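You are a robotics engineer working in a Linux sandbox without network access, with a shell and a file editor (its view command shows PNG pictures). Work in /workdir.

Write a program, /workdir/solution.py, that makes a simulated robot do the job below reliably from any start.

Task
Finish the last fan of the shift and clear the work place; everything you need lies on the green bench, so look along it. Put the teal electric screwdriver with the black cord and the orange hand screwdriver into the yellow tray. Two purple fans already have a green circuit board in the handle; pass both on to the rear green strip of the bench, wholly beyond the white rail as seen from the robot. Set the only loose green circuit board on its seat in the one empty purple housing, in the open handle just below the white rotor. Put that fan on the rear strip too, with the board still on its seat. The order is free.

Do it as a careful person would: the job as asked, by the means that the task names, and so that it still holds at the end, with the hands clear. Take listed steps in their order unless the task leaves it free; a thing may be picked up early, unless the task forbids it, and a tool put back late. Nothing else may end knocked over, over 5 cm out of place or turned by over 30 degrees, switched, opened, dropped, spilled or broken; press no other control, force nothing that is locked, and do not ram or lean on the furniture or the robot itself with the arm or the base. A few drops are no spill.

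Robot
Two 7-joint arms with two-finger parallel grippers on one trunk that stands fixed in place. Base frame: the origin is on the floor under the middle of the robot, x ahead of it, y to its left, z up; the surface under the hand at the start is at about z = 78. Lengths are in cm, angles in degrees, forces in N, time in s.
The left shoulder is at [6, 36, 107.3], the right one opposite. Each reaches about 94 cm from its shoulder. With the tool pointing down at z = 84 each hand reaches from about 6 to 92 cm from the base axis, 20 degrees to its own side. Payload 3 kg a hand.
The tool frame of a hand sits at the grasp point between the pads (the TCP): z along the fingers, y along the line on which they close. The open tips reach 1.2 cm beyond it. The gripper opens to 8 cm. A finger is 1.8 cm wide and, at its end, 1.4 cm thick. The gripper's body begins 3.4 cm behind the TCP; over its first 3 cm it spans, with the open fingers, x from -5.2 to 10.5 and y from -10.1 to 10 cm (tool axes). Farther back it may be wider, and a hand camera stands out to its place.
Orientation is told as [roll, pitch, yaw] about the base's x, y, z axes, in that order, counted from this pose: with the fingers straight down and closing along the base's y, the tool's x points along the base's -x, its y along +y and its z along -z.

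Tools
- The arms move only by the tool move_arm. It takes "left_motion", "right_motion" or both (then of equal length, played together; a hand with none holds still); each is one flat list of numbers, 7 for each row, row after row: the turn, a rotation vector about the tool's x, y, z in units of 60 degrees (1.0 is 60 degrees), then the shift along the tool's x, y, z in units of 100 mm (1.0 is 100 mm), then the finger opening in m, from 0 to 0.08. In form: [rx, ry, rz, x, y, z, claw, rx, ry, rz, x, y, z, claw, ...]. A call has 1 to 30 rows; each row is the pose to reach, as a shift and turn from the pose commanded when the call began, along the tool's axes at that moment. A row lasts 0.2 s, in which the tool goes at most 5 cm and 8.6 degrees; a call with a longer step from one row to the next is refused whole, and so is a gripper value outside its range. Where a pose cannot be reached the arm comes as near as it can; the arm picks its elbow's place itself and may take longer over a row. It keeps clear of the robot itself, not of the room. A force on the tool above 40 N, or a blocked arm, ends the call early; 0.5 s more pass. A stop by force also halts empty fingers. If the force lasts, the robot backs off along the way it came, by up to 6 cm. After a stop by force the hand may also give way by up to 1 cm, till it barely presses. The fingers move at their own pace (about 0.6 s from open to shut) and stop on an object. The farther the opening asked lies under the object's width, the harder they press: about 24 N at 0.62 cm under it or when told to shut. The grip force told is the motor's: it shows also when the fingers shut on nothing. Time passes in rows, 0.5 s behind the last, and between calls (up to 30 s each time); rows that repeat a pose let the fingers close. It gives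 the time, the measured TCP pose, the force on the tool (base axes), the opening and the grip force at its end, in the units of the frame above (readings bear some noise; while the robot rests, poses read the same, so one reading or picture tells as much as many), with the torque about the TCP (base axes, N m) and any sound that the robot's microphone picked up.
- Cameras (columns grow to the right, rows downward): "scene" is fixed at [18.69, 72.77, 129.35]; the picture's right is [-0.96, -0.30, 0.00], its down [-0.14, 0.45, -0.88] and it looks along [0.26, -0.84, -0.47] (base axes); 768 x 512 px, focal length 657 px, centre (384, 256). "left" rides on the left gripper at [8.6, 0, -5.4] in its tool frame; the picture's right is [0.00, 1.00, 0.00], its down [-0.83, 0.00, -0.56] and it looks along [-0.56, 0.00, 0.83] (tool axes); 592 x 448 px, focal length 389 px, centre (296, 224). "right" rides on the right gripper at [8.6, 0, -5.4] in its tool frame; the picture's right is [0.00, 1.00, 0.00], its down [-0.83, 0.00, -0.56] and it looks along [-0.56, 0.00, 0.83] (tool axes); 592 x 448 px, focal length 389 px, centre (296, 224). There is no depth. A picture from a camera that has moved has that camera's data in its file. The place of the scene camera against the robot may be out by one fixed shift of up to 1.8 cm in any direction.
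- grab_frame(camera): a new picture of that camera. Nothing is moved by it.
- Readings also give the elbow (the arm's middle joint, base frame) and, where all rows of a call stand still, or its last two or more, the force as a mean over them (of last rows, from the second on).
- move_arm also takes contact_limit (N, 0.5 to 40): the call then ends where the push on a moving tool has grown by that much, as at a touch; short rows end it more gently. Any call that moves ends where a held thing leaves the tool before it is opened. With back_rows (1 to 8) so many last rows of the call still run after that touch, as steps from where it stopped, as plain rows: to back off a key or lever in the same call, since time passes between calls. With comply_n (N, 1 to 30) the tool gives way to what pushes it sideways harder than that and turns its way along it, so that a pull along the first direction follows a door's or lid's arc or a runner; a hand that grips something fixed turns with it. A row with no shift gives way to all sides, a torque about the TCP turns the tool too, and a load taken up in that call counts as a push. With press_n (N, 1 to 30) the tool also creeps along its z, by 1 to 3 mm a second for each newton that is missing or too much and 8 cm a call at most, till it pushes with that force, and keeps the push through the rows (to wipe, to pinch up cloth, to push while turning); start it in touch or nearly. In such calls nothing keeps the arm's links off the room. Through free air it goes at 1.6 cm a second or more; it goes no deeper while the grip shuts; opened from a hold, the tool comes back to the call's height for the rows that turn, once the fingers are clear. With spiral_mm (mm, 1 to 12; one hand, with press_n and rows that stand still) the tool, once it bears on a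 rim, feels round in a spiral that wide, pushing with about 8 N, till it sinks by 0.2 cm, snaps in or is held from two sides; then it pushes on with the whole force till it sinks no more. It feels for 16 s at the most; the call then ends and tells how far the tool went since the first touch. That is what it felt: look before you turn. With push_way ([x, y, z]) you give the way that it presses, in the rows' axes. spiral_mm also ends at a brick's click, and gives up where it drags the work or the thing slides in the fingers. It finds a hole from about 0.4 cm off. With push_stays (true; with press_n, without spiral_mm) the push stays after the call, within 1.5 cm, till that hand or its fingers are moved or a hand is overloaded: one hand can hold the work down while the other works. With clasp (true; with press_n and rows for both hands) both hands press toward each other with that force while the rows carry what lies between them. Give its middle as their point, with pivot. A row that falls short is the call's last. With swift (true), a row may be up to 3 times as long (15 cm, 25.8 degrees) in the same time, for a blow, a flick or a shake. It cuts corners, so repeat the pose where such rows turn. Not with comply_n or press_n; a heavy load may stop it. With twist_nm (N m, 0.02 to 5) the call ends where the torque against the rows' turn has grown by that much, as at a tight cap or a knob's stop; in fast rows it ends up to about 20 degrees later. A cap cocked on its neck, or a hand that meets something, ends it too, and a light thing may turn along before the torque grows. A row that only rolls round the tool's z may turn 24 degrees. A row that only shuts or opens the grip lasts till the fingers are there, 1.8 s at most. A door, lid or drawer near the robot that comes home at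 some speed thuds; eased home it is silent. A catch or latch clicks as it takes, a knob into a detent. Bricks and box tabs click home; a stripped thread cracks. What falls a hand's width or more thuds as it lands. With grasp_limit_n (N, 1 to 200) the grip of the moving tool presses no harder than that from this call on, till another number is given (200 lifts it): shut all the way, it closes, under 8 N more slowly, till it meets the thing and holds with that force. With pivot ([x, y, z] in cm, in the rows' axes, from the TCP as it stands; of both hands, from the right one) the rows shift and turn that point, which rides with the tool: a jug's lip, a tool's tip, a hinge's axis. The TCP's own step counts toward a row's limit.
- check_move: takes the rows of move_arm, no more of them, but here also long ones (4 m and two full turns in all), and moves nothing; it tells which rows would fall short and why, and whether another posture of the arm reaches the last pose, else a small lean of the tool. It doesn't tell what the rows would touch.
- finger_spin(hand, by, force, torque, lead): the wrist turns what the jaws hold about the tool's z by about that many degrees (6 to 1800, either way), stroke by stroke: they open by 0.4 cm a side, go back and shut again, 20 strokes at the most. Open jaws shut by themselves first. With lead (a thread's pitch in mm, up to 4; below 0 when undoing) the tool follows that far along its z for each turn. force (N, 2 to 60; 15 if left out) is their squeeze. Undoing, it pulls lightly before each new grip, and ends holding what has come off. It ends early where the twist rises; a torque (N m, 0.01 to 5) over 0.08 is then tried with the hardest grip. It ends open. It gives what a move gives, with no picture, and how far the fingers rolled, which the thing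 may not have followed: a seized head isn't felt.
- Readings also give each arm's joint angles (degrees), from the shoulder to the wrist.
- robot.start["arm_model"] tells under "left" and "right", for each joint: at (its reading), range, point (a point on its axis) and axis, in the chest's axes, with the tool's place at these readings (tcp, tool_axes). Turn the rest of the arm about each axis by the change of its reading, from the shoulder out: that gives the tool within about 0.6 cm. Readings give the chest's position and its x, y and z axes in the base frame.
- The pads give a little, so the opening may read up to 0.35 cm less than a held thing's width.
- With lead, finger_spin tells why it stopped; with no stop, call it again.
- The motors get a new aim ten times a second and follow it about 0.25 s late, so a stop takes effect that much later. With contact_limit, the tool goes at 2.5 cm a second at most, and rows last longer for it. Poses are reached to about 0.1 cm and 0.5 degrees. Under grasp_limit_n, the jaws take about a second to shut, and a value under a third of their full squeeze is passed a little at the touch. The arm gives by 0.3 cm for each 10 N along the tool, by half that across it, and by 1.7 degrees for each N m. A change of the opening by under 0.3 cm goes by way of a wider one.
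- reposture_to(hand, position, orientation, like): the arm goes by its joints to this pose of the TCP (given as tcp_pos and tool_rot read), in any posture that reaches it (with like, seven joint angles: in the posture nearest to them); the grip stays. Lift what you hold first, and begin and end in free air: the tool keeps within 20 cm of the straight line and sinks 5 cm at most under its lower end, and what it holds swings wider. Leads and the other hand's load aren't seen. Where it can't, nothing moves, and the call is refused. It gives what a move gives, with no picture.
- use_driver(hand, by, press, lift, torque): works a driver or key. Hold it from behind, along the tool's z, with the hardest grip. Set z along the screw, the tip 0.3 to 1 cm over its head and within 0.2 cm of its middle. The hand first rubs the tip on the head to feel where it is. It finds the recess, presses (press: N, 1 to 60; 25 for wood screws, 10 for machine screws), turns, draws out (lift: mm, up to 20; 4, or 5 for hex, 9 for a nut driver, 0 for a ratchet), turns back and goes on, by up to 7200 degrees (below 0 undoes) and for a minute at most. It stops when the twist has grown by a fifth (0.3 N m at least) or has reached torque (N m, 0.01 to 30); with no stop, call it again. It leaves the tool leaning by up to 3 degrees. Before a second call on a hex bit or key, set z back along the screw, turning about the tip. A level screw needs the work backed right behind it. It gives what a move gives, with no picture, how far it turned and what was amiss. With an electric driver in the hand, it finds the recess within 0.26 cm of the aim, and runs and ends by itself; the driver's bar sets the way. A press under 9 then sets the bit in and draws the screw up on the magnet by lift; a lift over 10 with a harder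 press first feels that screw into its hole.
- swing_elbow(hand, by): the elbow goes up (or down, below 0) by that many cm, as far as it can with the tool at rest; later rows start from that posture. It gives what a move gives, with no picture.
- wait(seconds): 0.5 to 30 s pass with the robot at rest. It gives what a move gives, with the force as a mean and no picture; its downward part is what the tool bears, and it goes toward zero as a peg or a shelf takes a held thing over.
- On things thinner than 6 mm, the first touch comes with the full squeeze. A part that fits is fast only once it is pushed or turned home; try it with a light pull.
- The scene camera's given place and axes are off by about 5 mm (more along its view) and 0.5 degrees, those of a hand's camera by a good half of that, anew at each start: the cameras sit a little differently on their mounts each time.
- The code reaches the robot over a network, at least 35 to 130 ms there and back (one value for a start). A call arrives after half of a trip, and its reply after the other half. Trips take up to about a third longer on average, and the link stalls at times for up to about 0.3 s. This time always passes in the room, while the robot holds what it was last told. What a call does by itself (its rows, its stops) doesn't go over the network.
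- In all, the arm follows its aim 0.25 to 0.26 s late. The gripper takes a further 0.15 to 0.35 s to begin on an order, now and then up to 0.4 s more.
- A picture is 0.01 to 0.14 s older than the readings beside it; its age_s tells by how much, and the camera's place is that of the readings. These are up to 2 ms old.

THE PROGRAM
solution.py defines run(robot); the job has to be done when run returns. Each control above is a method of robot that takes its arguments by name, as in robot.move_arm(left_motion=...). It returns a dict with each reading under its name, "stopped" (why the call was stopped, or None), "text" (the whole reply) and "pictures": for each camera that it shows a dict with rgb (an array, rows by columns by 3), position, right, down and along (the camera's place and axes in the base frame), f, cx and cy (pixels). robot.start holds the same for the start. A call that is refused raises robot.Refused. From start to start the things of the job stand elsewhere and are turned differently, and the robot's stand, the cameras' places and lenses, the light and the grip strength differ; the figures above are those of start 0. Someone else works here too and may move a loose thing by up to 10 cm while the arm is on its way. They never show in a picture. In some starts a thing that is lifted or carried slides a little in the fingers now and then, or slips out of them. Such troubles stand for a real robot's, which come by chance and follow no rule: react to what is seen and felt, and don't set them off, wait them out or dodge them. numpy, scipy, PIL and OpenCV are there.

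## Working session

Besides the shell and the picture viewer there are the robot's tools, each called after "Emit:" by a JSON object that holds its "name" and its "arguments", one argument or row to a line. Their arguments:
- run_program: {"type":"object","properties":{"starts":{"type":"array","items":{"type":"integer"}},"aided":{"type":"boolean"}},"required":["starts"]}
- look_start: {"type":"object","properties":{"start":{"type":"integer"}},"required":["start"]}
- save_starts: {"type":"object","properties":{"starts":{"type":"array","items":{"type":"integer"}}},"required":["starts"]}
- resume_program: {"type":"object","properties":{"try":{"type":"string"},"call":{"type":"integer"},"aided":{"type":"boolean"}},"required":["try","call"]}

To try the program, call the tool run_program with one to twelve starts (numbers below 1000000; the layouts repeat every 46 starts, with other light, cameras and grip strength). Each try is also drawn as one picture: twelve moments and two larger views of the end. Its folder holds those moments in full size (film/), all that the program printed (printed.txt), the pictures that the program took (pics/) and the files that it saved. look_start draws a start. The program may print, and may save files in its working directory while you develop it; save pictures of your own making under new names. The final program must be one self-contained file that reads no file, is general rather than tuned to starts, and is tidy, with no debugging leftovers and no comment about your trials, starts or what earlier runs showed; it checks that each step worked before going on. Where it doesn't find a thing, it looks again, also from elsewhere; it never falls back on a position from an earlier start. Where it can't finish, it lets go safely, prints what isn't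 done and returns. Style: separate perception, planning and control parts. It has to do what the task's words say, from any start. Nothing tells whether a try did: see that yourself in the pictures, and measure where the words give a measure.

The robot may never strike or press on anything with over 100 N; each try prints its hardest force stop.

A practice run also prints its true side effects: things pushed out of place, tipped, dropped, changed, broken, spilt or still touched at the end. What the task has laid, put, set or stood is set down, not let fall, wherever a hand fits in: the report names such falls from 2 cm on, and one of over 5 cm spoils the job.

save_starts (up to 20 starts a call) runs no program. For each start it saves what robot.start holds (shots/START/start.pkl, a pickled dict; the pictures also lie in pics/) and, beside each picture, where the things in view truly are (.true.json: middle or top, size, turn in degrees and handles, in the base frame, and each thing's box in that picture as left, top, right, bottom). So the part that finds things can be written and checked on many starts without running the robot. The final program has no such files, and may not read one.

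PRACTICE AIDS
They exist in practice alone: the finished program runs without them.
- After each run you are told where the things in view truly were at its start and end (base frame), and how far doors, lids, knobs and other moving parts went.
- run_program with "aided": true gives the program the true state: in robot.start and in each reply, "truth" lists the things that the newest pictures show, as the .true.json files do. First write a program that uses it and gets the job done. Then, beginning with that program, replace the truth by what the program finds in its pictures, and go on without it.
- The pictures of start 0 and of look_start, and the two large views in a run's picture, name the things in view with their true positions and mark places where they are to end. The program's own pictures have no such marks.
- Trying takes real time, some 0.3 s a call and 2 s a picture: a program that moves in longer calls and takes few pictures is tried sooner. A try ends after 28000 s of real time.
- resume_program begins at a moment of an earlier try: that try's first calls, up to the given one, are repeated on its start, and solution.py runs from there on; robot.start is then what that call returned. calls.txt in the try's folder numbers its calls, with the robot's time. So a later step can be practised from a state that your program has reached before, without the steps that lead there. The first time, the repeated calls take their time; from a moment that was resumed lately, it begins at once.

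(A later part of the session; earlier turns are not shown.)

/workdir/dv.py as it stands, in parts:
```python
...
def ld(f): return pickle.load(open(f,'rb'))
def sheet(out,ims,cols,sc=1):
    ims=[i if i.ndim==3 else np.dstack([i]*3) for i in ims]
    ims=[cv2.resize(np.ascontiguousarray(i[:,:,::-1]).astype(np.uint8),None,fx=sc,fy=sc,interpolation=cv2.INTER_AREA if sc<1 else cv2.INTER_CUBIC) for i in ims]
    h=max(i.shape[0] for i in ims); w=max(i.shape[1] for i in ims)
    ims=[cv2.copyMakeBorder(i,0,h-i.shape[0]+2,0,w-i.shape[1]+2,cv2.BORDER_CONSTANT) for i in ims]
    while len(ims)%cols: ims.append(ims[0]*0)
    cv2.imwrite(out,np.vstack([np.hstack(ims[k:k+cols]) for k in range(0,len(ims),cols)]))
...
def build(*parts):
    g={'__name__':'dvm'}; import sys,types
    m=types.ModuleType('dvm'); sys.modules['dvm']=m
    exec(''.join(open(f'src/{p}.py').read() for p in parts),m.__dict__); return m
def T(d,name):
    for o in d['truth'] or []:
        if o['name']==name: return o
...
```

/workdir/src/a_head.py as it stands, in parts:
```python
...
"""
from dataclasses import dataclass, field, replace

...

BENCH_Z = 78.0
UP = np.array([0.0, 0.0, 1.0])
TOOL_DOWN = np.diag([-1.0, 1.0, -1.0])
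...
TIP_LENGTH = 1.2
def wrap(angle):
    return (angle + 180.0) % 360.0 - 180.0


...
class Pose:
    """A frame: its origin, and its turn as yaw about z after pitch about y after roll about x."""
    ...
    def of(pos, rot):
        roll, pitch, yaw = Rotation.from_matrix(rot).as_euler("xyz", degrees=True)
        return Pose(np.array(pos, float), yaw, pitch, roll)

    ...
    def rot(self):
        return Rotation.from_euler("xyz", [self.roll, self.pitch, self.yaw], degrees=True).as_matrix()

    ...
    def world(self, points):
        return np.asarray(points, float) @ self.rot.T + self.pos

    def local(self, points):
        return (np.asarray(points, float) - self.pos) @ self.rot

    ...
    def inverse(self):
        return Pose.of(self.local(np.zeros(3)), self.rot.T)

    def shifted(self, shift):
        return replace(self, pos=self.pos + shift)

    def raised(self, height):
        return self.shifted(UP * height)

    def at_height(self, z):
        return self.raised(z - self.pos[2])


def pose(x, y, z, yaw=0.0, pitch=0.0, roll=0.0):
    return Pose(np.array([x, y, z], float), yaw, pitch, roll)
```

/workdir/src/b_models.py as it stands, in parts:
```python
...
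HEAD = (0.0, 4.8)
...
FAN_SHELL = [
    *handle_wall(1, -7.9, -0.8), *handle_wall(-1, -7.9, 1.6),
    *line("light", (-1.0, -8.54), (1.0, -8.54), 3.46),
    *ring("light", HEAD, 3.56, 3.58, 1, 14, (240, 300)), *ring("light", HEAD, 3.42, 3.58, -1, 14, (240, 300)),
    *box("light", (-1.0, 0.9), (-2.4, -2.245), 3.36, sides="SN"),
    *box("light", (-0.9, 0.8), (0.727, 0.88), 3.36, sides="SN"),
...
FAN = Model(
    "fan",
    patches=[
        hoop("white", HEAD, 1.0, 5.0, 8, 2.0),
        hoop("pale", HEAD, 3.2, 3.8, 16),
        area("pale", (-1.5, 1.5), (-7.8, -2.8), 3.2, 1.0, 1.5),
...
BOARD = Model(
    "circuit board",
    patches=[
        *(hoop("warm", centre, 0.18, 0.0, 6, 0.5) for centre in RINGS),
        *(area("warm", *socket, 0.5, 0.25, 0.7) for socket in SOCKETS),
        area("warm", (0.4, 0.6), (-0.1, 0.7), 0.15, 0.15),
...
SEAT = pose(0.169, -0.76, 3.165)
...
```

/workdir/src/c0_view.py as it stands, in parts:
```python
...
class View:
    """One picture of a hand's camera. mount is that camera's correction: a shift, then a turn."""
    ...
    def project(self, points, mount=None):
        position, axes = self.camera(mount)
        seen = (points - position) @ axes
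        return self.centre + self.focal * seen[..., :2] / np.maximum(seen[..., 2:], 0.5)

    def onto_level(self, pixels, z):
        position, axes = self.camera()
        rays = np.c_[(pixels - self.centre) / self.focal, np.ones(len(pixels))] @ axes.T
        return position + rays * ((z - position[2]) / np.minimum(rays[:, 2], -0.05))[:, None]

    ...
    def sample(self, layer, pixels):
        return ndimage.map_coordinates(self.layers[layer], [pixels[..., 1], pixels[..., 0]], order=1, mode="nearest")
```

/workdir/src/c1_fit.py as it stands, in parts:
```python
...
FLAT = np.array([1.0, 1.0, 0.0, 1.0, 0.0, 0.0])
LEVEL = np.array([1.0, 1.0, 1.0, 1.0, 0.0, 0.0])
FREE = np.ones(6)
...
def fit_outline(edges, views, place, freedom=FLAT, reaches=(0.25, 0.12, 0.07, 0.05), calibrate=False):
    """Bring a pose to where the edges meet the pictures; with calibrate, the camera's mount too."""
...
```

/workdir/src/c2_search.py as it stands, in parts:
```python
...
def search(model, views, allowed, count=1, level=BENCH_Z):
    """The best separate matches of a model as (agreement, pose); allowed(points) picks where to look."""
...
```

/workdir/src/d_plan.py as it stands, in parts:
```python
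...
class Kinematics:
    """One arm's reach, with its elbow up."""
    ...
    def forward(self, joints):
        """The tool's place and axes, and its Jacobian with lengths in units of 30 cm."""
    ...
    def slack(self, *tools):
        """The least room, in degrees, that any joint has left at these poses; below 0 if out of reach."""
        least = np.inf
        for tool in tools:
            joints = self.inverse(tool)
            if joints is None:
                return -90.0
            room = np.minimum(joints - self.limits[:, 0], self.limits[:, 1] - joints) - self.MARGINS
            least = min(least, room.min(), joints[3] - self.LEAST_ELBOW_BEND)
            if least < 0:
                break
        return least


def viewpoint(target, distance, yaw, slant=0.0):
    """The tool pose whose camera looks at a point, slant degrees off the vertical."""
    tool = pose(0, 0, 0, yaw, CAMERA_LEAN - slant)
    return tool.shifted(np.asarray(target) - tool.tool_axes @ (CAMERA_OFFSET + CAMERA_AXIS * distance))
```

View /workdir/v/a.png

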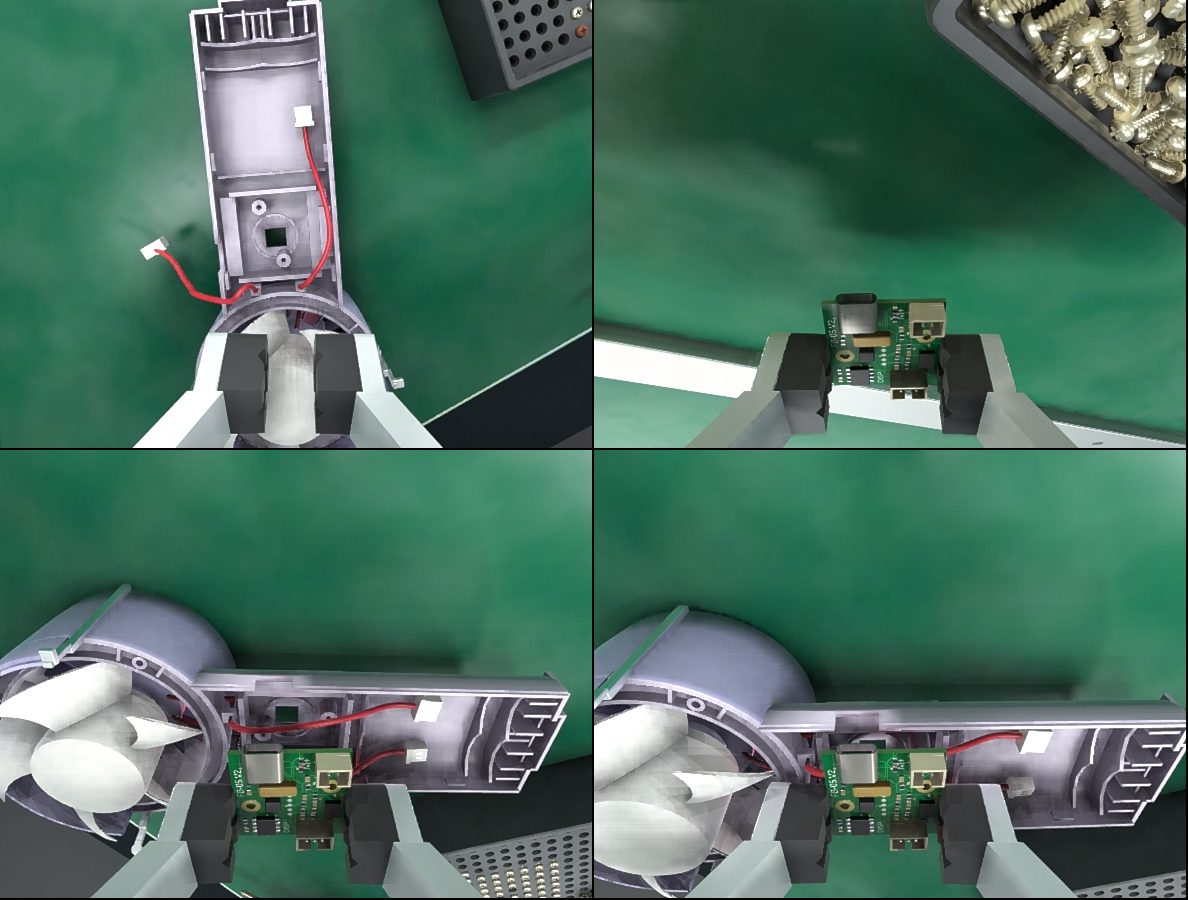

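```bash
cd /workdir; python - <<'E'
import re
p='src/a_head.py'; s=open(p).read()
s=s.replace("from dataclasses import dataclass, field, replace","from dataclasses import dataclass, replace")
s=s.replace('''def pose(x, y, z''','''def pose(x, y, z''')
s+='''

def turn_between(first, second):
    return float(np.degrees(Rotation.from_matrix(first.rot.T @ second.rot).magnitude()))


def distance(first, second):
    return float(np.linalg.norm(first.pos - second.pos))
'''
open(p,'w').write(s)
p='src/d_plan.py'; s=open(p).read()
s=s.replace('''def viewpoint(target, distance, yaw, slant=0.0):''','''    def swing(self, start, goal, step, turn):
        """Poses from start to goal along which the joints turn evenly, and never sink below both ends."""
        first, last = self.inverse(start), self.inverse(goal)
        if first is None or last is None:
            return straight(start, goal, step, turn)
        floor, count = min(start.pos[2], goal.pos[2]), 1
        while True:
            places = [self.forward(first + (last - first) * k / count) for k in range(1, count)]
            poses = [Pose.of([*tcp[:2], max(tcp[2], floor)], axes @ TOOL_DOWN) for tcp, axes, _ in places] + [goal]
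            longest = max(max(distance(a, b) / step, turn_between(a, b) / turn) for a, b in zip([start] + poses, poses))
            longest = max(longest, abs(last[6] - first[6]) / count / 90.0)
            if longest <= 1.0:
                return poses
            count = int(count * longest) + 1


def straight(start, goal, step, turn):
    """Evenly spaced poses on the straight line from start to goal."""
    change = Rotation.from_matrix(start.rot.T @ goal.rot).as_rotvec()
    count = int(max(distance(start, goal) / step, turn_between(start, goal) / turn)) + 1
    return [Pose.of(start.pos + (goal.pos - start.pos) * k / count, start.rot @ Rotation.from_rotvec(change * k / count).as_matrix())
            for k in range(1, count + 1)]


def viewpoint(target, span, yaw, slant=0.0):''').replace("CAMERA_AXIS * distance","CAMERA_AXIS * span").replace("        return least\n\n\n    def swing","        return least\n\n    def swing")
open(p,'w').write(s)
E
cat > src/e_control.py <<'E'


# ----------------------------------------------------------------------------------------------
# Control
# ----------------------------------------------------------------------------------------------

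class Trouble(Exception):
    """A step did not go as planned."""


class Slipped(Trouble):
    """The held thing left the fingers."""


class Touched(Trouble):
    """The hand met something."""


class Arm:
    """Moves one hand, and keeps track of where it was told to be (aim) and where it is (tool)."""
    ROWS_A_CALL = 20

    def __init__(self, robot, side):
        self.robot, self.side = robot, side
        self.kinematics = Kinematics(robot.start, side)
        self.mount = np.zeros(6)
        self.opening = 8.0
        self.read(robot.start)
        self.aim = self.tool

    def read(self, reply):
        roll, pitch, yaw = reply[f"{self.side}_tool_rot"]
        self.tool = pose(*reply[f"{self.side}_tcp_pos"], yaw, pitch, roll)
        self.width = reply[f"{self.side}_gripper_width"]
        self.force = np.array(reply[f"{self.side}_wrist_force"], float)
        self.joints = np.array(reply[f"{self.side}_joint angles"], float)
        return reply

    def picture(self):
        reply = self.robot.grab_frame(camera=self.side)
        return View(reply["pictures"][self.side], self.mount, self.width)

    def play(self, poses, **limits):
        """Run through poses that lie one row apart."""
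        for first in range(0, len(poses), self.ROWS_A_CALL):
            part, axes, rows = poses[first:first + self.ROWS_A_CALL], self.aim.tool_axes, []
            for tool in part:
                turn = Rotation.from_matrix(axes.T @ tool.tool_axes).as_rotvec(degrees=True)
                rows += [*(turn / 60.0), *((tool.pos - self.aim.pos) @ axes / 10.0), self.opening / 100.0]
            stopped = self.read(self.robot.move_arm(**{f"{self.side}_motion": [float(v) for v in rows]}, **limits))["stopped"]
            arrived = not stopped and distance(self.tool, part[-1]) < 1.0 and turn_between(self.tool, part[-1]) < 5.0
            self.aim = part[-1] if arrived else self.tool
            if stopped:
                raise (Slipped if "left the tool" in stopped else Touched)(stopped)
            if not arrived:
                raise Trouble(f"the {self.side} arm fell short")

    def move(self, *goals, step=4.0, turn=7.5, **limits):
        """Go through the goals in straight lines."""
        poses = [self.aim]
        for goal in goals:
            poses += straight(poses[-1], goal, step, turn)
        self.play(poses[1:], **limits)

    def travel(self, goal, height=TRAVEL_Z, step=4.0, turn=7.5):
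        """Rise to a free height, swing over to above the goal, and sink to it."""
        start, end = (tool.at_height(max(tool.pos[2], height)) for tool in (self.aim, goal))
        self.play(straight(self.aim, start, step, turn) + self.kinematics.swing(start, end, step, turn)
                  + straight(end, goal, step, turn))

    def settle(self, goal, within=0.04, tries=8):
        """Take out what is left between the measured pose and the goal."""
        for _ in range(tries):
            if distance(self.tool, goal) < within and turn_between(self.tool, goal) < 10.0 * within:
                return
            turned = goal.rot @ self.tool.rot.T @ self.aim.rot
            self.play([Pose.of(self.aim.pos + goal.pos - self.tool.pos, turned)] * 2)

    def fingers(self, opening, force=200):
        """Open or shut the fingers and wait till they stand."""
        self.opening = opening
        for _ in range(4):
            before = self.width
            self.play([self.aim] * 4, grasp_limit_n=force)
            if min(abs(self.width - opening), abs(self.width - before)) < 0.1:
                return
E
sed -i 's/^BENCH_Z = 78.0/BENCH_Z = 78.0\nTRAVEL_Z = BENCH_Z + 12.0/' src/a_head.py
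cat > dev_exp1.py <<'E'

import pickle, time
TR={}
_picture=Arm.picture
def picture(arm,name=None):
    r=arm.robot.grab_frame(camera=arm.side); p=r['pictures'][arm.side]
    for o in r.get('truth') or []: TR[o['name']]=o
    if name:
        d={k:np.array(p[k]) for k in ['rgb','position','right','down','along','f','cx','cy']}
        d.update(truth=r.get('truth'),side=arm.side,width=arm.width,tool=[*arm.tool.pos,arm.tool.yaw,arm.tool.pitch,arm.tool.roll],mount=arm.mount.copy())
        pickle.dump(d,open(name+'.pkl','wb'))
    return View(p,arm.mount,arm.width)
Arm.picture=picture
LOG=open('log.txt','w')
def log(*a): print(*a,file=LOG,flush=True)
def fmt(p): return '(%.3f %.3f %.3f | %.1f %.1f %.1f)'%(*p.pos,p.yaw,p.pitch,p.roll)
def near(p,r): return lambda pts: np.linalg.norm(pts-p[:2],axis=1)<r
def look(arm,target,span,yaw,slant,name=None):
    for dy in (0,20,-20,40,-40,60,-60,90,-90,130,-130,180):
        v=viewpoint(target,span,yaw+dy,slant)
        if arm.kinematics.slack(v,v.at_height(max(v.pos[2],TRAVEL_Z)))>0:
            arm.travel(v); return arm.picture(name)
    raise Trouble('no view')
def slide(edges,v,F,rng=0.9,st=0.07):
    g=np.arange(-rng,rng+.01,st); sh=np.array([[x,y,0] for x in g for y in g]); s=np.zeros(len(sh))
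    for e in edges:
        a,b=(v.sample(e.layer,v.project(F.world(e.points+k*e.normals)[None]+sh[:,None])) for k in (.05,-.05))
        s+=np.clip(a-b,-.15,.15).sum(1)
    return F.shifted(sh[s.argmax()])
def calibrate(arm,F):
    vs=[look(arm,F.world([0,-0.5,3]),16,F.yaw+dy,sl) for dy,sl in ((180,0),(90,25),(0,0),(-90,25))]
    singles=[fit_outline(FAN.edges,[v],slide(FAN.edges,v,F)) for v in vs]
    P=np.vstack([e.points for e in FAN.edges])[::5]
    uv=[v.project(f.pose.world(P)) for v,f in zip(vs,singles)]
    x=least_squares(lambda x: np.r_[np.concatenate([(v.project(pose(x[0],x[1],78,x[2]).world(P),x[3:])-u).ravel() for v,u in zip(vs,uv)]),x[3:]*[3,3,3,30,30,30]],np.r_[F.pos[:2],F.yaw,np.zeros(6)]).x
    arm.mount[:]=x[3:]
    f=fit_outline(FAN.edges,vs,pose(x[0],x[1],78,x[2]),FLAT,(.12,.07,.05),True)
    log('cal',[round(s.support,2) for s in singles],round(f.support,2),arm.mount.round(2))
    return f.pose
def refit(arm,F,yaw,name=None):
    v=look(arm,F.world([0,-0.5,3]),15,yaw,0,name)
    sc,p=search(FAN,[v],near(F.world([*HEAD,0]),4))[0]
    f=fit_outline(FAN.edges,[v],slide(FAN.edges,v,p,0.5),LEVEL)
    log('fan',round(sc,2),round(f.support,2),fmt(F.inverse()@f.pose))
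    return f.pose,v
def tlog(F,*names):
    for n in names:
        o=TR.get(n)
        if o: log('   T',n,F.local(o['centre']).round(2),None if 'yaw' not in o else round(wrap(o['yaw']-F.yaw)),o.get('tilt'),o.get('foot_top_z'))
def reds(v,F,z=4.0):
    r,c=np.nonzero((v.layers['red']>0.5)&v.clear)
    return F.local(v.onto_level(np.c_[c,r],F.pos[2]+z))
ANCH={1:np.array([0.92,1.12,3.55]),-1:np.array([-0.7,1.12,3.55])}
def lead_path(F,side,x,flip,sweep):
    pinch=pose(x,-1.2,3.72+TIP_LENGTH,90+flip)
    A=pose(*ANCH[side]); rel=A.inverse()@pinch
    lift=[pose(*ANCH[side],0,0,-a)@rel for a in np.linspace(0,20,6)]
    out=[pose(*ANCH[side],side*a,0,-20)@rel for a in np.linspace(0,sweep,int(sweep/5)+1)[1:]]
    return [F@p for p in lift+out]
def run(robot):
    arms={s:Arm(robot,s) for s in ('left','right')}
    L,R=arms['left'],arms['right']
    for o in robot.start['truth']: TR[o['name']]=o
    park={'left':pose(42,58,112),'right':pose(42,-58,112)}
    L.travel(park['left']); R.travel(pose(40,-10,116,0,20)); R.picture()
    o=TR['current fan housing']; F=pose(*o['centre'][:2],78,o['yaw'])
    arm=R
    if TR['circuit board']['centre'][1]+F.pos[1]>0: R.travel(park['right']); arm=L
    F=calibrate(arm,F)
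    arm.fingers(1.2)
    F,v=refit(arm,F,F.yaw+90,'f0')
    for side,sweep in ((1,85),(-1,60)):
        p=reds(v,F); p=p[(abs(p[:,1]+1.2)<0.9)&(p[:,0]*side>0)&(abs(p[:,0])<2.2)]
        x=p[:,0].mean(); log('lead',side,x.round(2),len(p))
        paths=[lead_path(F,side,x,fl,sweep) for fl in (0,180)]
        def ok(path):
            q=[arm.kinematics.inverse(p) for p in path[::3]]
            return -99 if any(a is None for a in q) or np.abs(np.diff(q,axis=0)).max()>60 else arm.kinematics.slack(*path[::3],path[-1])
        path=max(paths,key=ok); log(' slack',[round(ok(p)) for p in paths])
        arm.travel(path[0].raised(1.5)); arm.settle(path[0].raised(1.5),0.08)
        arm.move(path[0].raised(0.15),step=0.4); arm.settle(path[0],0.05); arm.picture(f'at{side}')
        arm.fingers(0,8)
        arm.move(*path[1:]); arm.picture(f'out{side}')
        arm.fingers(1.2); arm.move(arm.aim.raised(2.5),step=0.6)
        F,v=refit(arm,F,F.yaw+90,f'f{side}'); tlog(F,'wide display plug','narrow motor plug')
    # board
    arm.fingers(4)
    for k in range(2):
        o=TR['circuit board']; v=look(arm,o['centre'],18,o['yaw']+180,0)
    o=TR['circuit board']
    sc,p=search(BOARD,[v],near(np.array(o['centre']),2))[0]
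    f=fit_outline(BOARD.edges,[v],p@BOARD.rest,LEVEL); B=f.pose; log('board',round(sc,2),round(f.support,2),fmt(B))
    grips=[pose(-0.4,0,0.95,fl) for fl in (180,0)]
    G=max(grips,key=lambda g:min(15,arm.kinematics.slack(B@g,F@SEAT@g)))
    arm.travel((B@G).raised(7)); v=arm.picture('hover')
    f=fit_outline(BOARD.edges,[v],B,LEVEL); log('board hover',round(f.support,2),fmt(f.pose))
    arm.move((B@G).raised(0.3),contact_limit=5); arm.settle(B@G,0.06)
    arm.fingers(0,8); log('width',arm.width)
    arm.move(arm.aim.raised(2),step=0.5)
    over=F@SEAT@G
    arm.travel(over.raised(8)); v1=arm.picture('o8')
    h=fit_outline(BOARD.edges,[v1],arm.tool@G.inverse(),FREE); log('held',round(h.support,2),fmt((arm.tool.inverse()@h.pose).inverse()))
    arm.move(over.raised(3)); v2=arm.picture('o3')
    h=fit_outline(BOARD.edges,[v2],arm.tool@G.inverse(),FREE); G2=(arm.tool.inverse()@h.pose).inverse(); log('held',round(h.support,2),fmt(G2))
    for vs in ([v1],[v2],[v1,v2]):
        f=fit_outline(FAN.edges,vs,F,LEVEL); log('fan under',round(f.support,2),fmt(F.inverse()@f.pose))
    F2=f.pose
    goal=(F2@SEAT@G2).raised(1.1)
    arm.move(goal.raised(0.2),step=0.5); arm.settle(goal,0.025); log('at',fmt(goal.inverse()@arm.tool),arm.force); arm.picture('drop0')
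    arm.fingers(3.5); arm.picture('drop1')
    arm.move(arm.aim.raised(3),step=0.6); arm.fingers(8)
    F,v=refit(arm,F,F.yaw+90,'end0'); v2=look(arm,F.world([0,-0.5,3]),15,F.yaw+180,25,'end1')
    f=fit_outline(FAN_SHELL,[v,v2],F,LEVEL)
    b=fit_outline(BOARD.edges,[v,v2],F@SEAT,FREE); log('seated',round(b.support,2),fmt((f.pose@SEAT).inverse()@b.pose)); tlog(F,'circuit board')
E
cat > mk.sh <<'E'
#!/bin/bash
cat src/a_head.py src/b_models.py src/c0_view.py src/c1_fit.py src/c2_search.py src/d_plan.py src/e_control.py "$@" > solution.py
python -c "import ast;ast.parse(open('solution.py').read())"
E
chmod +x mk.sh; ./mk.sh dev_exp1.py
```

```text
(no output)
```

Emit:
{"name": "run_program", "arguments": {
  "starts": [0,2],
  "aided": true
}}

```text
start 0: the program ran to its end; ended at 136 s after 80 calls; force stops 0; side effects: none; picture: runs/013_start0/film.png
truly, at the start (base frame, cm): electric screwdriver middle [29.7, -26.0, 79.9], turned 7.0 degrees; yellow tray middle [50.8, -39.7, 80.0], turned -91.0 degrees; hand screwdriver middle [47.1, 21.3, 79.5], turned -76.0 degrees; right finished fan housing middle [63.0, 18.7, 81.3], turned -93.0 degrees; rear bench strip top [84.0, 1.0, 78.0], turned -90.0 degrees; left finished fan housing middle [63.0, 28.0, 81.3], turned -96.0 degrees; circuit board middle [56.3, -17.8, 78.4], turned -155.0 degrees; current fan board seat top [37.2, -0.2, 80.8], turned 56.0 degrees; current fan housing middle [36.5, -0.1, 80.5], turned 56.0 degrees; display lead middle [61.3, 18.0, 82.4]; motor lead middle [62.2, 20.5, 82.6]; wide display plug middle [58.3, 18.7, 81.6], turned 57.0 degrees; fitted circuit board middle [62.3, 18.5, 82.1], turned -93.0 degrees; narrow motor plug middle [60.6, 21.5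, 81.5], turned -93.0 degrees; display lead middle [62.0, 26.2, 82.6]; wide display plug middle [60.3, 25.6, 81.5], turned -96.0 degrees
truly, at the end (base frame, cm): electric screwdriver middle [29.7, -26.0, 79.9], turned 7.0 degrees; yellow tray middle [50.8, -39.7, 80.0], turned -91.0 degrees; hand screwdriver middle [47.1, 21.3, 79.5], turned -76.0 degrees; right finished fan housing middle [63.0, 18.7, 81.3], turned -93.0 degrees; rear bench strip top [84.0, 1.0, 78.0], turned -90.0 degrees; left finished fan housing middle [63.0, 28.0, 81.3], turned -96.0 degrees; circuit board middle [36.8, 0.2, 81.9], turned 52.0 degrees; current fan board seat top [36.6, 0.2, 80.8], turned 54.0 degrees; current fan housing middle [35.9, 0.3, 80.5], turned 54.0 degrees; motor lead middle [34.2, -2.0, 81.1]; display lead middle [37.5, 2.3, 81.2]; current fan rotor middle [31.9, 3.2, 82.0], turned to -4.9 degrees (shut 0.0, open 360.0); narrow motor plug middle [34.8, -4.1, 79.0], turned -105.0 degrees; wide display plug middle [39.4, 3.5, 79.4], turned -53.0 degrees; rusty screw middle [37.2, -12.5, 80.1], turned -18.0 degrees; screw middle [37.1, -13.1, 80.1], turned -17.0 degrees
truly, parts that move: torque ring turns from 0 (shut) to 180 (open) degrees: 45 at the start, 45 to 45 on the way, 45 at the end; screwdriver bit turns from 0 (shut) to 360 (open) degrees: -0 at the start, -0 to -0 on the way, -0 at the end; start lever turns from 0 (shut) to 8 (open) degrees: -0 at the start, -0 to -0 on the way, -0 at the end; current fan rotor turns from 0 (shut) to 360 (open) degrees: -0 at the start, -6 to 0.7 on the way, -4.9 at the end

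start 2: the program ran to its end; ended at 151 s after 91 calls; force stops 0; side effects: none; picture: runs/013_start2/film.png
truly, at the start (base frame, cm): electric screwdriver middle [34.8, -25.9, 79.9], turned 7.0 degrees; yellow tray middle [54.6, -41.8, 80.0], turned -10.0 degrees; hand screwdriver middle [55.1, 30.9, 79.5], turned 89.0 degrees; right finished fan housing middle [68.0, 18.7, 81.3], turned -93.0 degrees; rear bench strip top [89.0, 1.0, 78.0], turned -90.0 degrees; left finished fan housing middle [68.0, 28.0, 81.3], turned -96.0 degrees; circuit board middle [60.7, -1.1, 78.4], turned -145.0 degrees; current fan board seat top [47.3, 3.2, 80.8], turned 132.0 degrees; current fan housing middle [47.0, 2.5, 80.5], turned 132.0 degrees; screw middle [46.5, -17.0, 80.1], turned -32.0 degrees; screw middle [46.6, -16.4, 80.1], turned -70.0 degrees; screw middle [46.7, -15.8, 80.1], turned -48.0 degrees; screw middle [46.8, -15.2, 80.1], turned -28.0 degrees; screw middle [47.0, -14.6, 80.1], turned -29.0 degrees; screw middle [46.3, -14.5, 80.1], turned -57.0 degrees; screw middle [47.1, -14.0, 80.1], turned -23.0 degrees
truly, at the end (base frame, cm): electric screwdriver middle [34.8, -25.9, 79.9], turned 7.0 degrees; yellow tray middle [54.6, -41.8, 80.0], turned -10.0 degrees; hand screwdriver middle [55.1, 30.9, 79.5], turned 89.0 degrees; right finished fan housing middle [68.0, 18.7, 81.3], turned -93.0 degrees; rear bench strip top [89.0, 1.0, 78.0], turned -90.0 degrees; left finished fan housing middle [68.0, 28.0, 81.3], turned -96.0 degrees; circuit board middle [52.4, 2.6, 81.9], turned 56.0 degrees; current fan board seat top [51.9, 2.3, 80.8], turned 51.0 degrees; current fan housing middle [51.2, 2.5, 80.5], turned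 51.0 degrees; motor lead middle [51.4, 0.6, 81.6]; display lead middle [52.7, 4.2, 80.8]; current fan rotor middle [47.4, 5.6, 82.0], turned to 2.3 degrees (shut 0.0, open 360.0); narrow motor plug middle [53.7, -0.6, 80.8], turned 63.0 degrees; wide display plug middle [53.2, 4.9, 78.4], turned 77.0 degrees; screw tray middle [48.2, -14.9, 79.5], turned -100.0 degrees; fitted circuit board middle [67.3, 18.5, 82.1], turned -93.0 degrees
truly, parts that move: current fan rotor turns from 0 (shut) to 360 (open) degrees: 0 at the start, -3.2 to 3.2 on the way, 2.3 at the end; screwdriver bit turns from 0 (shut) to 360 (open) degrees: -0 at the start, -0 to -0 on the way, -0 at the end; torque ring turns from 0 (shut) to 180 (open) degrees: 45 at the start, 45 to 45 on the way, 45 at the end; start lever turns from 0 (shut) to 8 (open) degrees: -0 at the start, -0 to -0 on the way, -0 at the end; direction switch slides from 0 (shut) to 14 (open) mm: 0 at the start, 0 to 0 on the way, 0 at the end; right finished fan rotor turns from 0 (shut) to 360 (open) degrees: -0 at the start, -0 to -0 on the way, -0 at the end
```

```bash
cd /workdir; cat runs/013_start0/log.txt runs/013_start2/log.txt; cat > sh.py <<'E'
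from dv import *
import sys
# sh.py cols scale crop(x0,x1,y0,y1|-) files...
cols=int(sys.argv[1]); sc=float(sys.argv[2]); c=[0,592,0,448] if sys.argv[3]=='-' else list(map(int,sys.argv[3].split(',')))
ims=[]
for f in sys.argv[4:]:
    im=ld(f)['rgb'] if f.endswith('pkl') else cv2.imread(f)[:,:,::-1]
    im=np.ascontiguousarray(im[c[2]:c[3],c[0]:c[1]]); cv2.putText(im,f.split('_start')[-1][:-4],(3,14),0,.5,(255,255,0),1); ims.append(im)
sheet('v/a.png',ims,cols,sc)
E
python sh.py 4 0.85 116,476,88,448 runs/013_start{0,2}/{at1,out1,f1,out-1,f-1,drop0,drop1,end0}.pkl
```

```text
cal [0.98, 0.97, 0.98, 0.95] 0.98 [0.08 0.19 0.02 0.06 0.1  0.02]
fan 0.76 0.59 (0.017 -0.533 -0.016 | -0.1 0.0 0.0)
lead 1 1.07 308
 slack [-99, -99]
fan 0.85 0.97 (0.087 0.786 0.056 | 0.1 0.0 0.0)
   T wide display plug [ 4.94 -1.11  1.86] -109 3 [79.5, 80.3]
   T narrow motor plug [-0.86 -4.68  2.76] 96 92 [80.5, 81.0]
lead -1 -1.73 272
 slack [22, -2]
fan 0.86 0.97 (-0.062 0.072 0.010 | -1.7 0.0 0.0)
   T wide display plug [ 4.95 -1.1   1.85] -107 2 [79.6, 80.3]
   T narrow motor plug [-4.29 -1.96  1.55] -160 4 [79.3, 80.0]
board 0.97 0.99 (56.420 -17.918 78.512 | -155.6 12.0 0.0)
board hover 0.92 (56.415 -17.858 78.429 | -155.3 12.0 0.0)
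width 2.74
held 0.61 (-0.212 0.142 1.013 | -179.3 -2.3 3.7)
held 0.64 (-0.161 0.217 1.003 | -179.5 -3.0 4.6)
fan under 0.96 (0.034 -0.010 -0.026 | -0.0 0.0 0.0)
fan under 0.79 (-0.019 -0.032 0.042 | 0.1 0.0 0.0)
fan under 0.76 (0.046 -0.023 0.055 | 0.0 0.0 0.0)
at (0.072 -0.017 -0.005 | -0.0 0.3 0.1) [0.2 0.  0.6]
fan 0.8 0.31 (0.165 -1.190 -0.294 | -2.1 0.0 0.0)
seated 0.26 (0.120 -0.017 -0.583 | -3.6 2.3 -2.9)
   T circuit board [0.29 0.83 4.14] 0 28 [80.8, 82.9]
cal [0.86, 0.99, 0.67, 0.88] 0.84 [-0.19  0.23  0.26  0.04  0.28  0.06]
fan 0.79 0.99 (0.013 -0.025 -0.016 | -0.0 0.0 0.0)
lead 1 1.06 298
 slack [35, -99]
fan 0.72 0.26 (-1.353 -3.624 -0.342 | -19.4 0.0 0.0)
   T wide display plug [ 4.63 -2.86  3.46] -40 13 [80.6, 81.5]
   T narrow motor plug [ 0.35 -4.53  3.26] -158 89 [80.5, 81.3]
lead -1 -1.26 308
 slack [21, 13]
fan 0.94 0.99 (-1.556 -0.614 0.344 | -58.9 0.0 0.0)
   T wide display plug [ 4.11 -1.42  2.41] 18 1 [80.1, 80.8]
   T narrow motor plug [-0.92 -3.86  2.81] 59 90 [80.5, 81.0]
board 0.93 0.94 (60.808 -0.955 78.491 | -144.4 12.0 -0.0)
board hover 0.68 (60.870 -0.907 78.394 | -144.1 12.0 -0.0)
width 2.76
held 0.71 (-0.392 0.049 0.970 | -179.6 -0.8 1.8)
held 0.68 (-0.391 0.050 0.927 | -179.8 -0.8 1.7)
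fan under 0.4 (0.013 0.013 0.047 | 1.2 0.0 0.0)
fan under 0.41 (-0.072 0.013 0.127 | 0.2 0.0 0.0)
fan under 0.35 (0.007 0.007 0.107 | 0.7 0.0 0.0)
at (-0.021 0.001 0.035 | 0.1 -0.2 0.3) [-0.1  0.4  0.1]
fan 0.9 0.72 (-0.390 0.358 -0.054 | -2.6 0.0 0.0)
seated 0.41 (-0.093 -0.146 -0.432 | 1.4 1.0 9.2)
   T circuit board [ 0.73 -0.94  3.97] 5 10 [81.1, 82.8]
```

View /workdir/v/a.png

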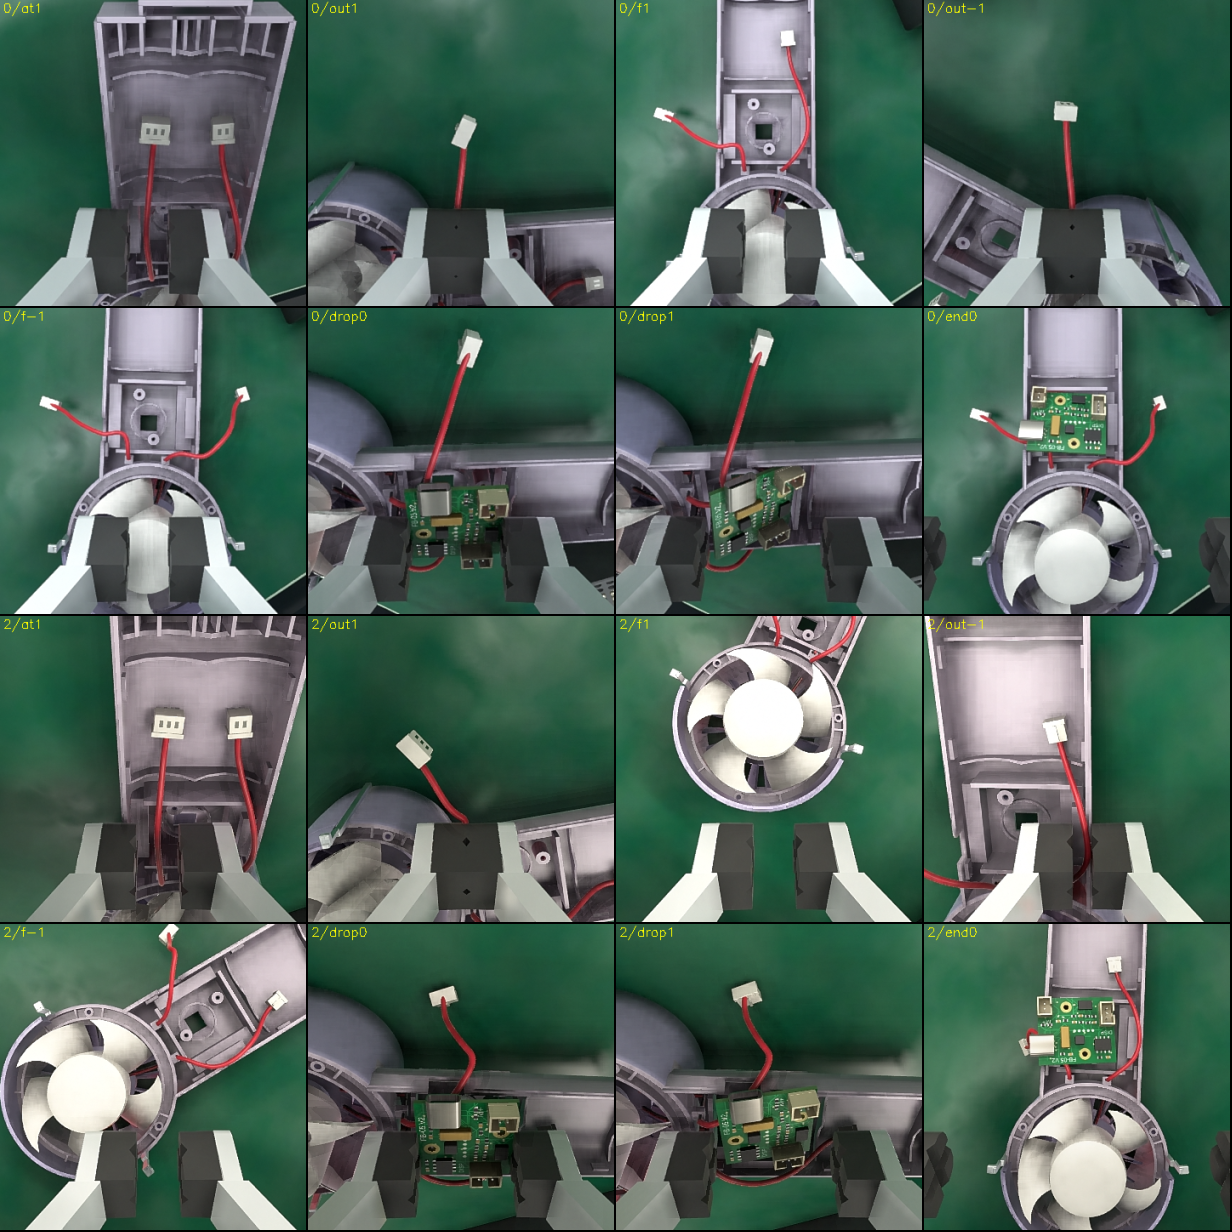

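```bash
cd /workdir; cut -c1-150 runs/013_start2/calls.txt | sed -n 14,42p; python - <<'E'
from dv import *
for n in ('f0','at1','out1','f1','at-1','out-1','f-1'):
    d=ld(f'runs/013_start2/{n}.pkl'); o=T(d,'current fan housing'); p=T(d,'wide display plug')
    print(n,np.round(d['tool'],1),o and (o['centre'],o['yaw'],o['tilt']),p and (p['centre'],p['tilt']),d['width'])
E
python sh.py 2 1 - runs/013_start2/{at1,out1}.pkl runs/013_start0/{at-1,out-1}.pkl
```

```text
14 32.9 s grab_frame
15 35.3 s move_arm
16 39.9 s move_arm
17 41.9 s move_arm
18 42.0 s grab_frame
19 44.6 s move_arm
20 45.5 s move_arm
21 46.5 s move_arm
22 47.9 s move_arm
23 48.9 s move_arm
24 48.9 s grab_frame
25 51.6 s move_arm
26 56.2 s move_arm
27 57.1 s move_arm
28 57.2 s grab_frame
29 58.9 s move_arm
30 60.3 s move_arm
31 61.8 s move_arm
32 65.2 s move_arm
33 65.3 s grab_frame
34 68.5 s move_arm
35 69.5 s move_arm
36 70.8 s move_arm
37 71.8 s move_arm
38 72.8 s move_arm
39 73.8 s move_arm
40 74.7 s move_arm
41 75.7 s move_arm
42 76.7 s move_arm
f0 [ 4.410e+01  1.000e-01  8.680e+01 -1.381e+02  3.420e+01 -2.000e-01] ([47.0, 2.5, 80.5], 132.0, 0) ([49.9, 6.2, 80.8], 91) 1.22
at1 [  47.1    4.1   82.9 -137.8    0.    -0.3] ([47.0, 2.5, 80.5], 132.0, 0) ([49.9, 6.2, 80.8], 90) 1.22
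out1 [ 44.3   3.8  83.6 -52.6  20.    0.2] ([46.6, 2.8, 80.5], 138.0, 0) ([41.2, 5.5, 82.9], 6) 0.01
f1 [  44.3    0.2   86.6 -138.1   34.3   -0.2] ([51.3, 4.6, 80.5], 107.0, 0) ([51.4, 9.3, 81.1], 13) 1.2
at-1 [ 5.220e+01  3.200e+00  8.260e+01 -1.574e+02 -1.000e-01  2.000e-01] ([51.0, 4.7, 80.5], 110.0, 0) ([50.9, 9.0, 80.4], 2) 1.21
out-1 [ 50.8   1.3  83.3 142.7  20.1  -0.2] ([51.7, 2.8, 81.0], 53.0, 5) ([55.2, 5.4, 80.7], 3) 0.54
f-1 [  47.2    2.4   86.4 -157.1   34.2    0.3] ([51.8, 2.7, 80.5], 54.0, 0) ([55.3, 5.2, 80.4], 1) 1.22
```

View /workdir/v/a.png

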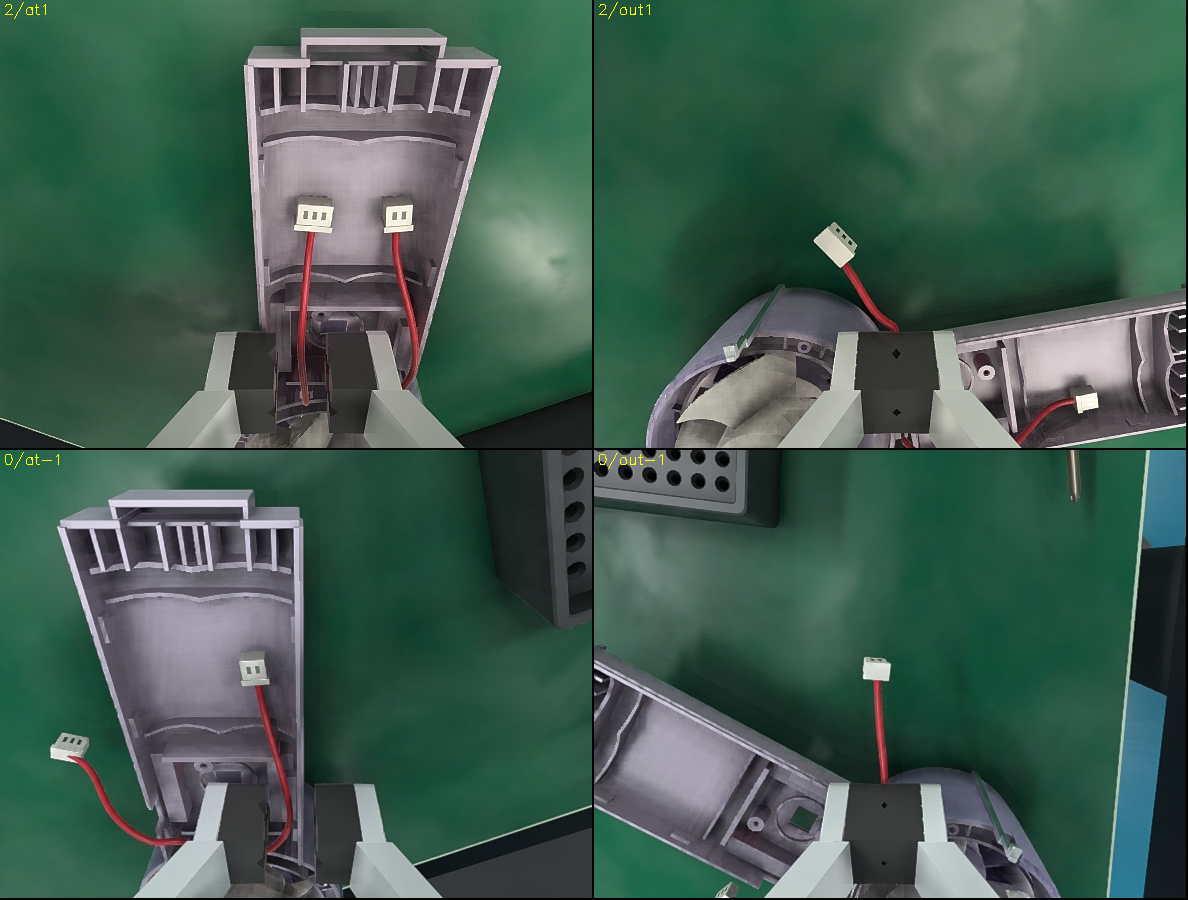

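```bash
cd /workdir; sed '/^def run/,$d' dev_exp1.py > dev_lib.py; cat > dev_x.py <<'E'
def run(robot):
    L=Arm(robot,'left'); R=Arm(robot,'right')
    arm=L if L.width<1 else R
    def s(n):
        arm.picture(n); o=TR['current fan housing']; p=TR['wide display plug']; log(n,arm.width,o['centre'],o['yaw'],o['tilt'],p['centre'],arm.force)
    arm.opening=0; s('a')
    arm.fingers(1.2); s('b')
    arm.move(arm.aim.raised(1.2),step=0.6); s('c')
    arm.move(arm.aim.raised(1.3),step=0.6); s('d')
    arm.move(arm.aim.raised(3)); s('e')
    arm.travel(pose(44.3,0.2,86.6,-138.1,34.2)); s('f')
E
./mk.sh dev_lib.py dev_x.py
```

```text
(no output)
```

Emit:
{"name": "resume_program", "arguments": {
  "try": "013_start2",
  "call": 27,
  "aided": true
}}

```text
start 2: the program ran to its end; ended at 64 s after 11 calls; force stops 0; side effects: none; picture: runs/014_start2/film.png
truly, at the start (base frame, cm): electric screwdriver middle [34.8, -25.9, 79.9], turned 7.0 degrees; yellow tray middle [54.6, -41.8, 80.0], turned -10.0 degrees; hand screwdriver middle [55.1, 30.9, 79.5], turned 89.0 degrees; right finished fan housing middle [68.0, 18.7, 81.3], turned -93.0 degrees; rear bench strip top [89.0, 1.0, 78.0], turned -90.0 degrees; left finished fan housing middle [68.0, 28.0, 81.3], turned -96.0 degrees; circuit board middle [60.7, -1.1, 78.4], turned -145.0 degrees; current fan board seat top [47.3, 3.2, 80.8], turned 132.0 degrees; current fan housing middle [47.0, 2.5, 80.5], turned 132.0 degrees; screw middle [46.5, -17.0, 80.1], turned -32.0 degrees; screw middle [46.6, -16.4, 80.1], turned -70.0 degrees; screw middle [46.7, -15.8, 80.1], turned -48.0 degrees; screw middle [46.8, -15.2, 80.1], turned -28.0 degrees; screw middle [47.0, -14.6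, 80.1], turned -29.0 degrees; screw middle [46.3, -14.5, 80.1], turned -57.0 degrees; screw middle [47.1, -14.0, 80.1], turned -23.0 degrees
truly, at the end (base frame, cm): electric screwdriver middle [34.8, -25.9, 79.9], turned 7.0 degrees; yellow tray middle [54.6, -41.8, 80.0], turned -10.0 degrees; hand screwdriver middle [55.1, 30.9, 79.5], turned 89.0 degrees; right finished fan housing middle [68.0, 18.7, 81.3], turned -93.0 degrees; rear bench strip top [89.0, 1.0, 78.0], turned -90.0 degrees; left finished fan housing middle [68.0, 28.0, 81.3], turned -96.0 degrees; circuit board middle [60.7, -1.1, 78.4], turned -145.0 degrees; current fan board seat top [46.7, 3.4, 80.8], turned 139.0 degrees; current fan housing middle [46.6, 2.7, 80.5], turned 139.0 degrees; current fan rotor middle [43.4, -0.9, 82.0], turned to 0.6 degrees (shut 0.0, open 360.0); display lead middle [44.5, 4.6, 81.7]; motor lead middle [48.6, 3.0, 81.6]; wide display plug middle [44.4, 6.8, 79.9], turned 90.0 degrees; narrow motor plug middle [50.4, 5.5, 80.8], turned -128.0 degrees; screw tray middle [48.2, -14.9, 79.5], turned -100.0 degrees; screwdriver bit middle [33.6, -13.2, 79.9], turned to -0.0 degrees (shut 0.0, open 360.0)
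truly, parts that move: current fan rotor turns from 0 (shut) to 360 (open) degrees: 0 at the start, -0.3 to 0.6 on the way, 0.6 at the end; screwdriver bit turns from 0 (shut) to 360 (open) degrees: -0 at the start, -0 to -0 on the way, -0 at the end
```

```bash
cd /workdir; cat runs/014_start2/log.txt;  python sh.py 3 0.7 - runs/014_start2/{a,b,c,d,e,f}.pkl; ls runs/013_start2/film; cat runs/013_start2/calls.txt | head -3
```

```text
a 0.0 [46.5, 2.7, 80.5] 139.0 0 [43.0, 6.8, 81.1] [-0.8  0.1  0.1]
b 1.2 [46.6, 2.7, 80.5] 139.0 0 [44.4, 6.8, 79.9] [1.1 0.4 0.4]
c 1.2 [46.6, 2.7, 80.5] 139.0 0 [44.4, 6.8, 79.9] [-0.3  0.7  0.4]
d 1.2 [46.6, 2.7, 80.5] 139.0 0 [44.4, 6.8, 79.9] [ 0.  -0.3 -0.5]
e 1.2 [46.6, 2.7, 80.5] 139.0 0 [44.4, 6.8, 79.9] [-0.6 -0.4 -0.6]
f 1.2 [46.6, 2.7, 80.5] 139.0 0 [44.4, 6.8, 79.9] [-0.4 -0.2  0.1]
00_0s.png
01_15s.png
02_29s.png
03_42s.png
04_56s.png
05_69s.png
06_82s.png
07_94s.png
08_109s.png
09_125s.png
10_141s.png
11_151s.png
1 3.2 s move_arm
2 5.6 s move_arm
3 5.8 s grab_frame
```

View /workdir/v/a.png

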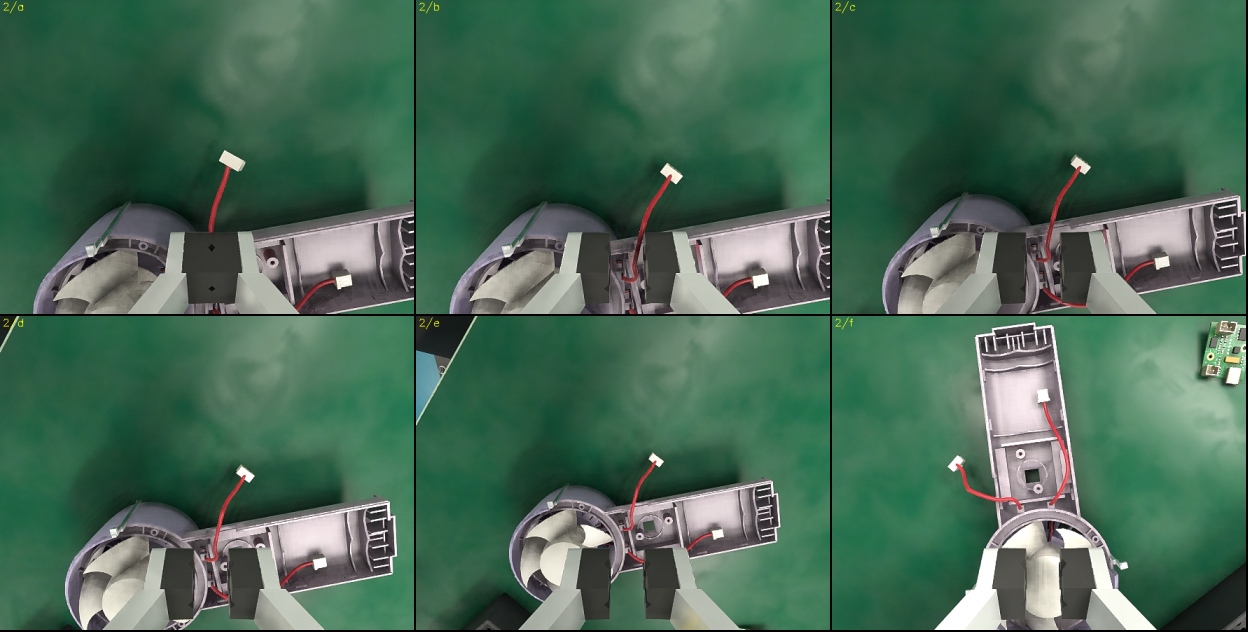

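```bash
cd /workdir; cat >> dv.py <<'E'
def overlay(S,v,edges,P,box,sc,col=(255,0,255)):
    x0,x1,y0,y1=box
    im=cv2.resize(v.rgb[y0:y1,x0:x1],None,fx=sc,fy=sc,interpolation=cv2.INTER_CUBIC)
    for e in edges:
        for u in v.project(P.world(e.points)): cv2.circle(im,(int((u[0]+.5-x0)*sc),int((u[1]+.5-y0)*sc)),1,col,-1)
    return im
def view(S,d): return S.View(d,d['mount'],d['width'])
def tool(S,d): return S.pose(*d['tool'])
E
cat > t16.py <<'E'
from dv import *
S=build('a_head','b_models','c0_view','c1_fit')
ims=[]
for r in ('013_start0','013_start2'):
    d=ld(f'runs/{r}/o8.pkl'); v=view(S,d); t=tool(S,d)
    P=t@S.pose(-0.4,0,0.95,180).inverse()
    ims.append(overlay(S,v,S.BOARD.edges,P,(216,376,280,420),3.7))
    f=S.fit_outline(S.BOARD.edges,[v],P,np.array([1,1,1,0,1,0.]))
    print(f.support,(f.pose.inverse()@t))
    ims.append(overlay(S,v,S.BOARD.edges,f.pose,(216,376,280,420),3.7))
sheet('v/a.png',ims,2)
E
python t16.py
```

```text
0.44285714285714284 Pose(pos=array([-0.36042561,  0.08767906,  0.9384959 ]), yaw=np.float64(179.9966699007337), pitch=np.float64(-0.9539111447300324), roll=np.float64(2.7721868949593593e-05))
0.626984126984127 Pose(pos=array([-0.39909206,  0.0215661 ,  0.96383669]), yaw=np.float64(-179.9983492165947), pitch=np.float64(0.4729019503609384), roll=np.float64(6.8125709326324395e-06))
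```

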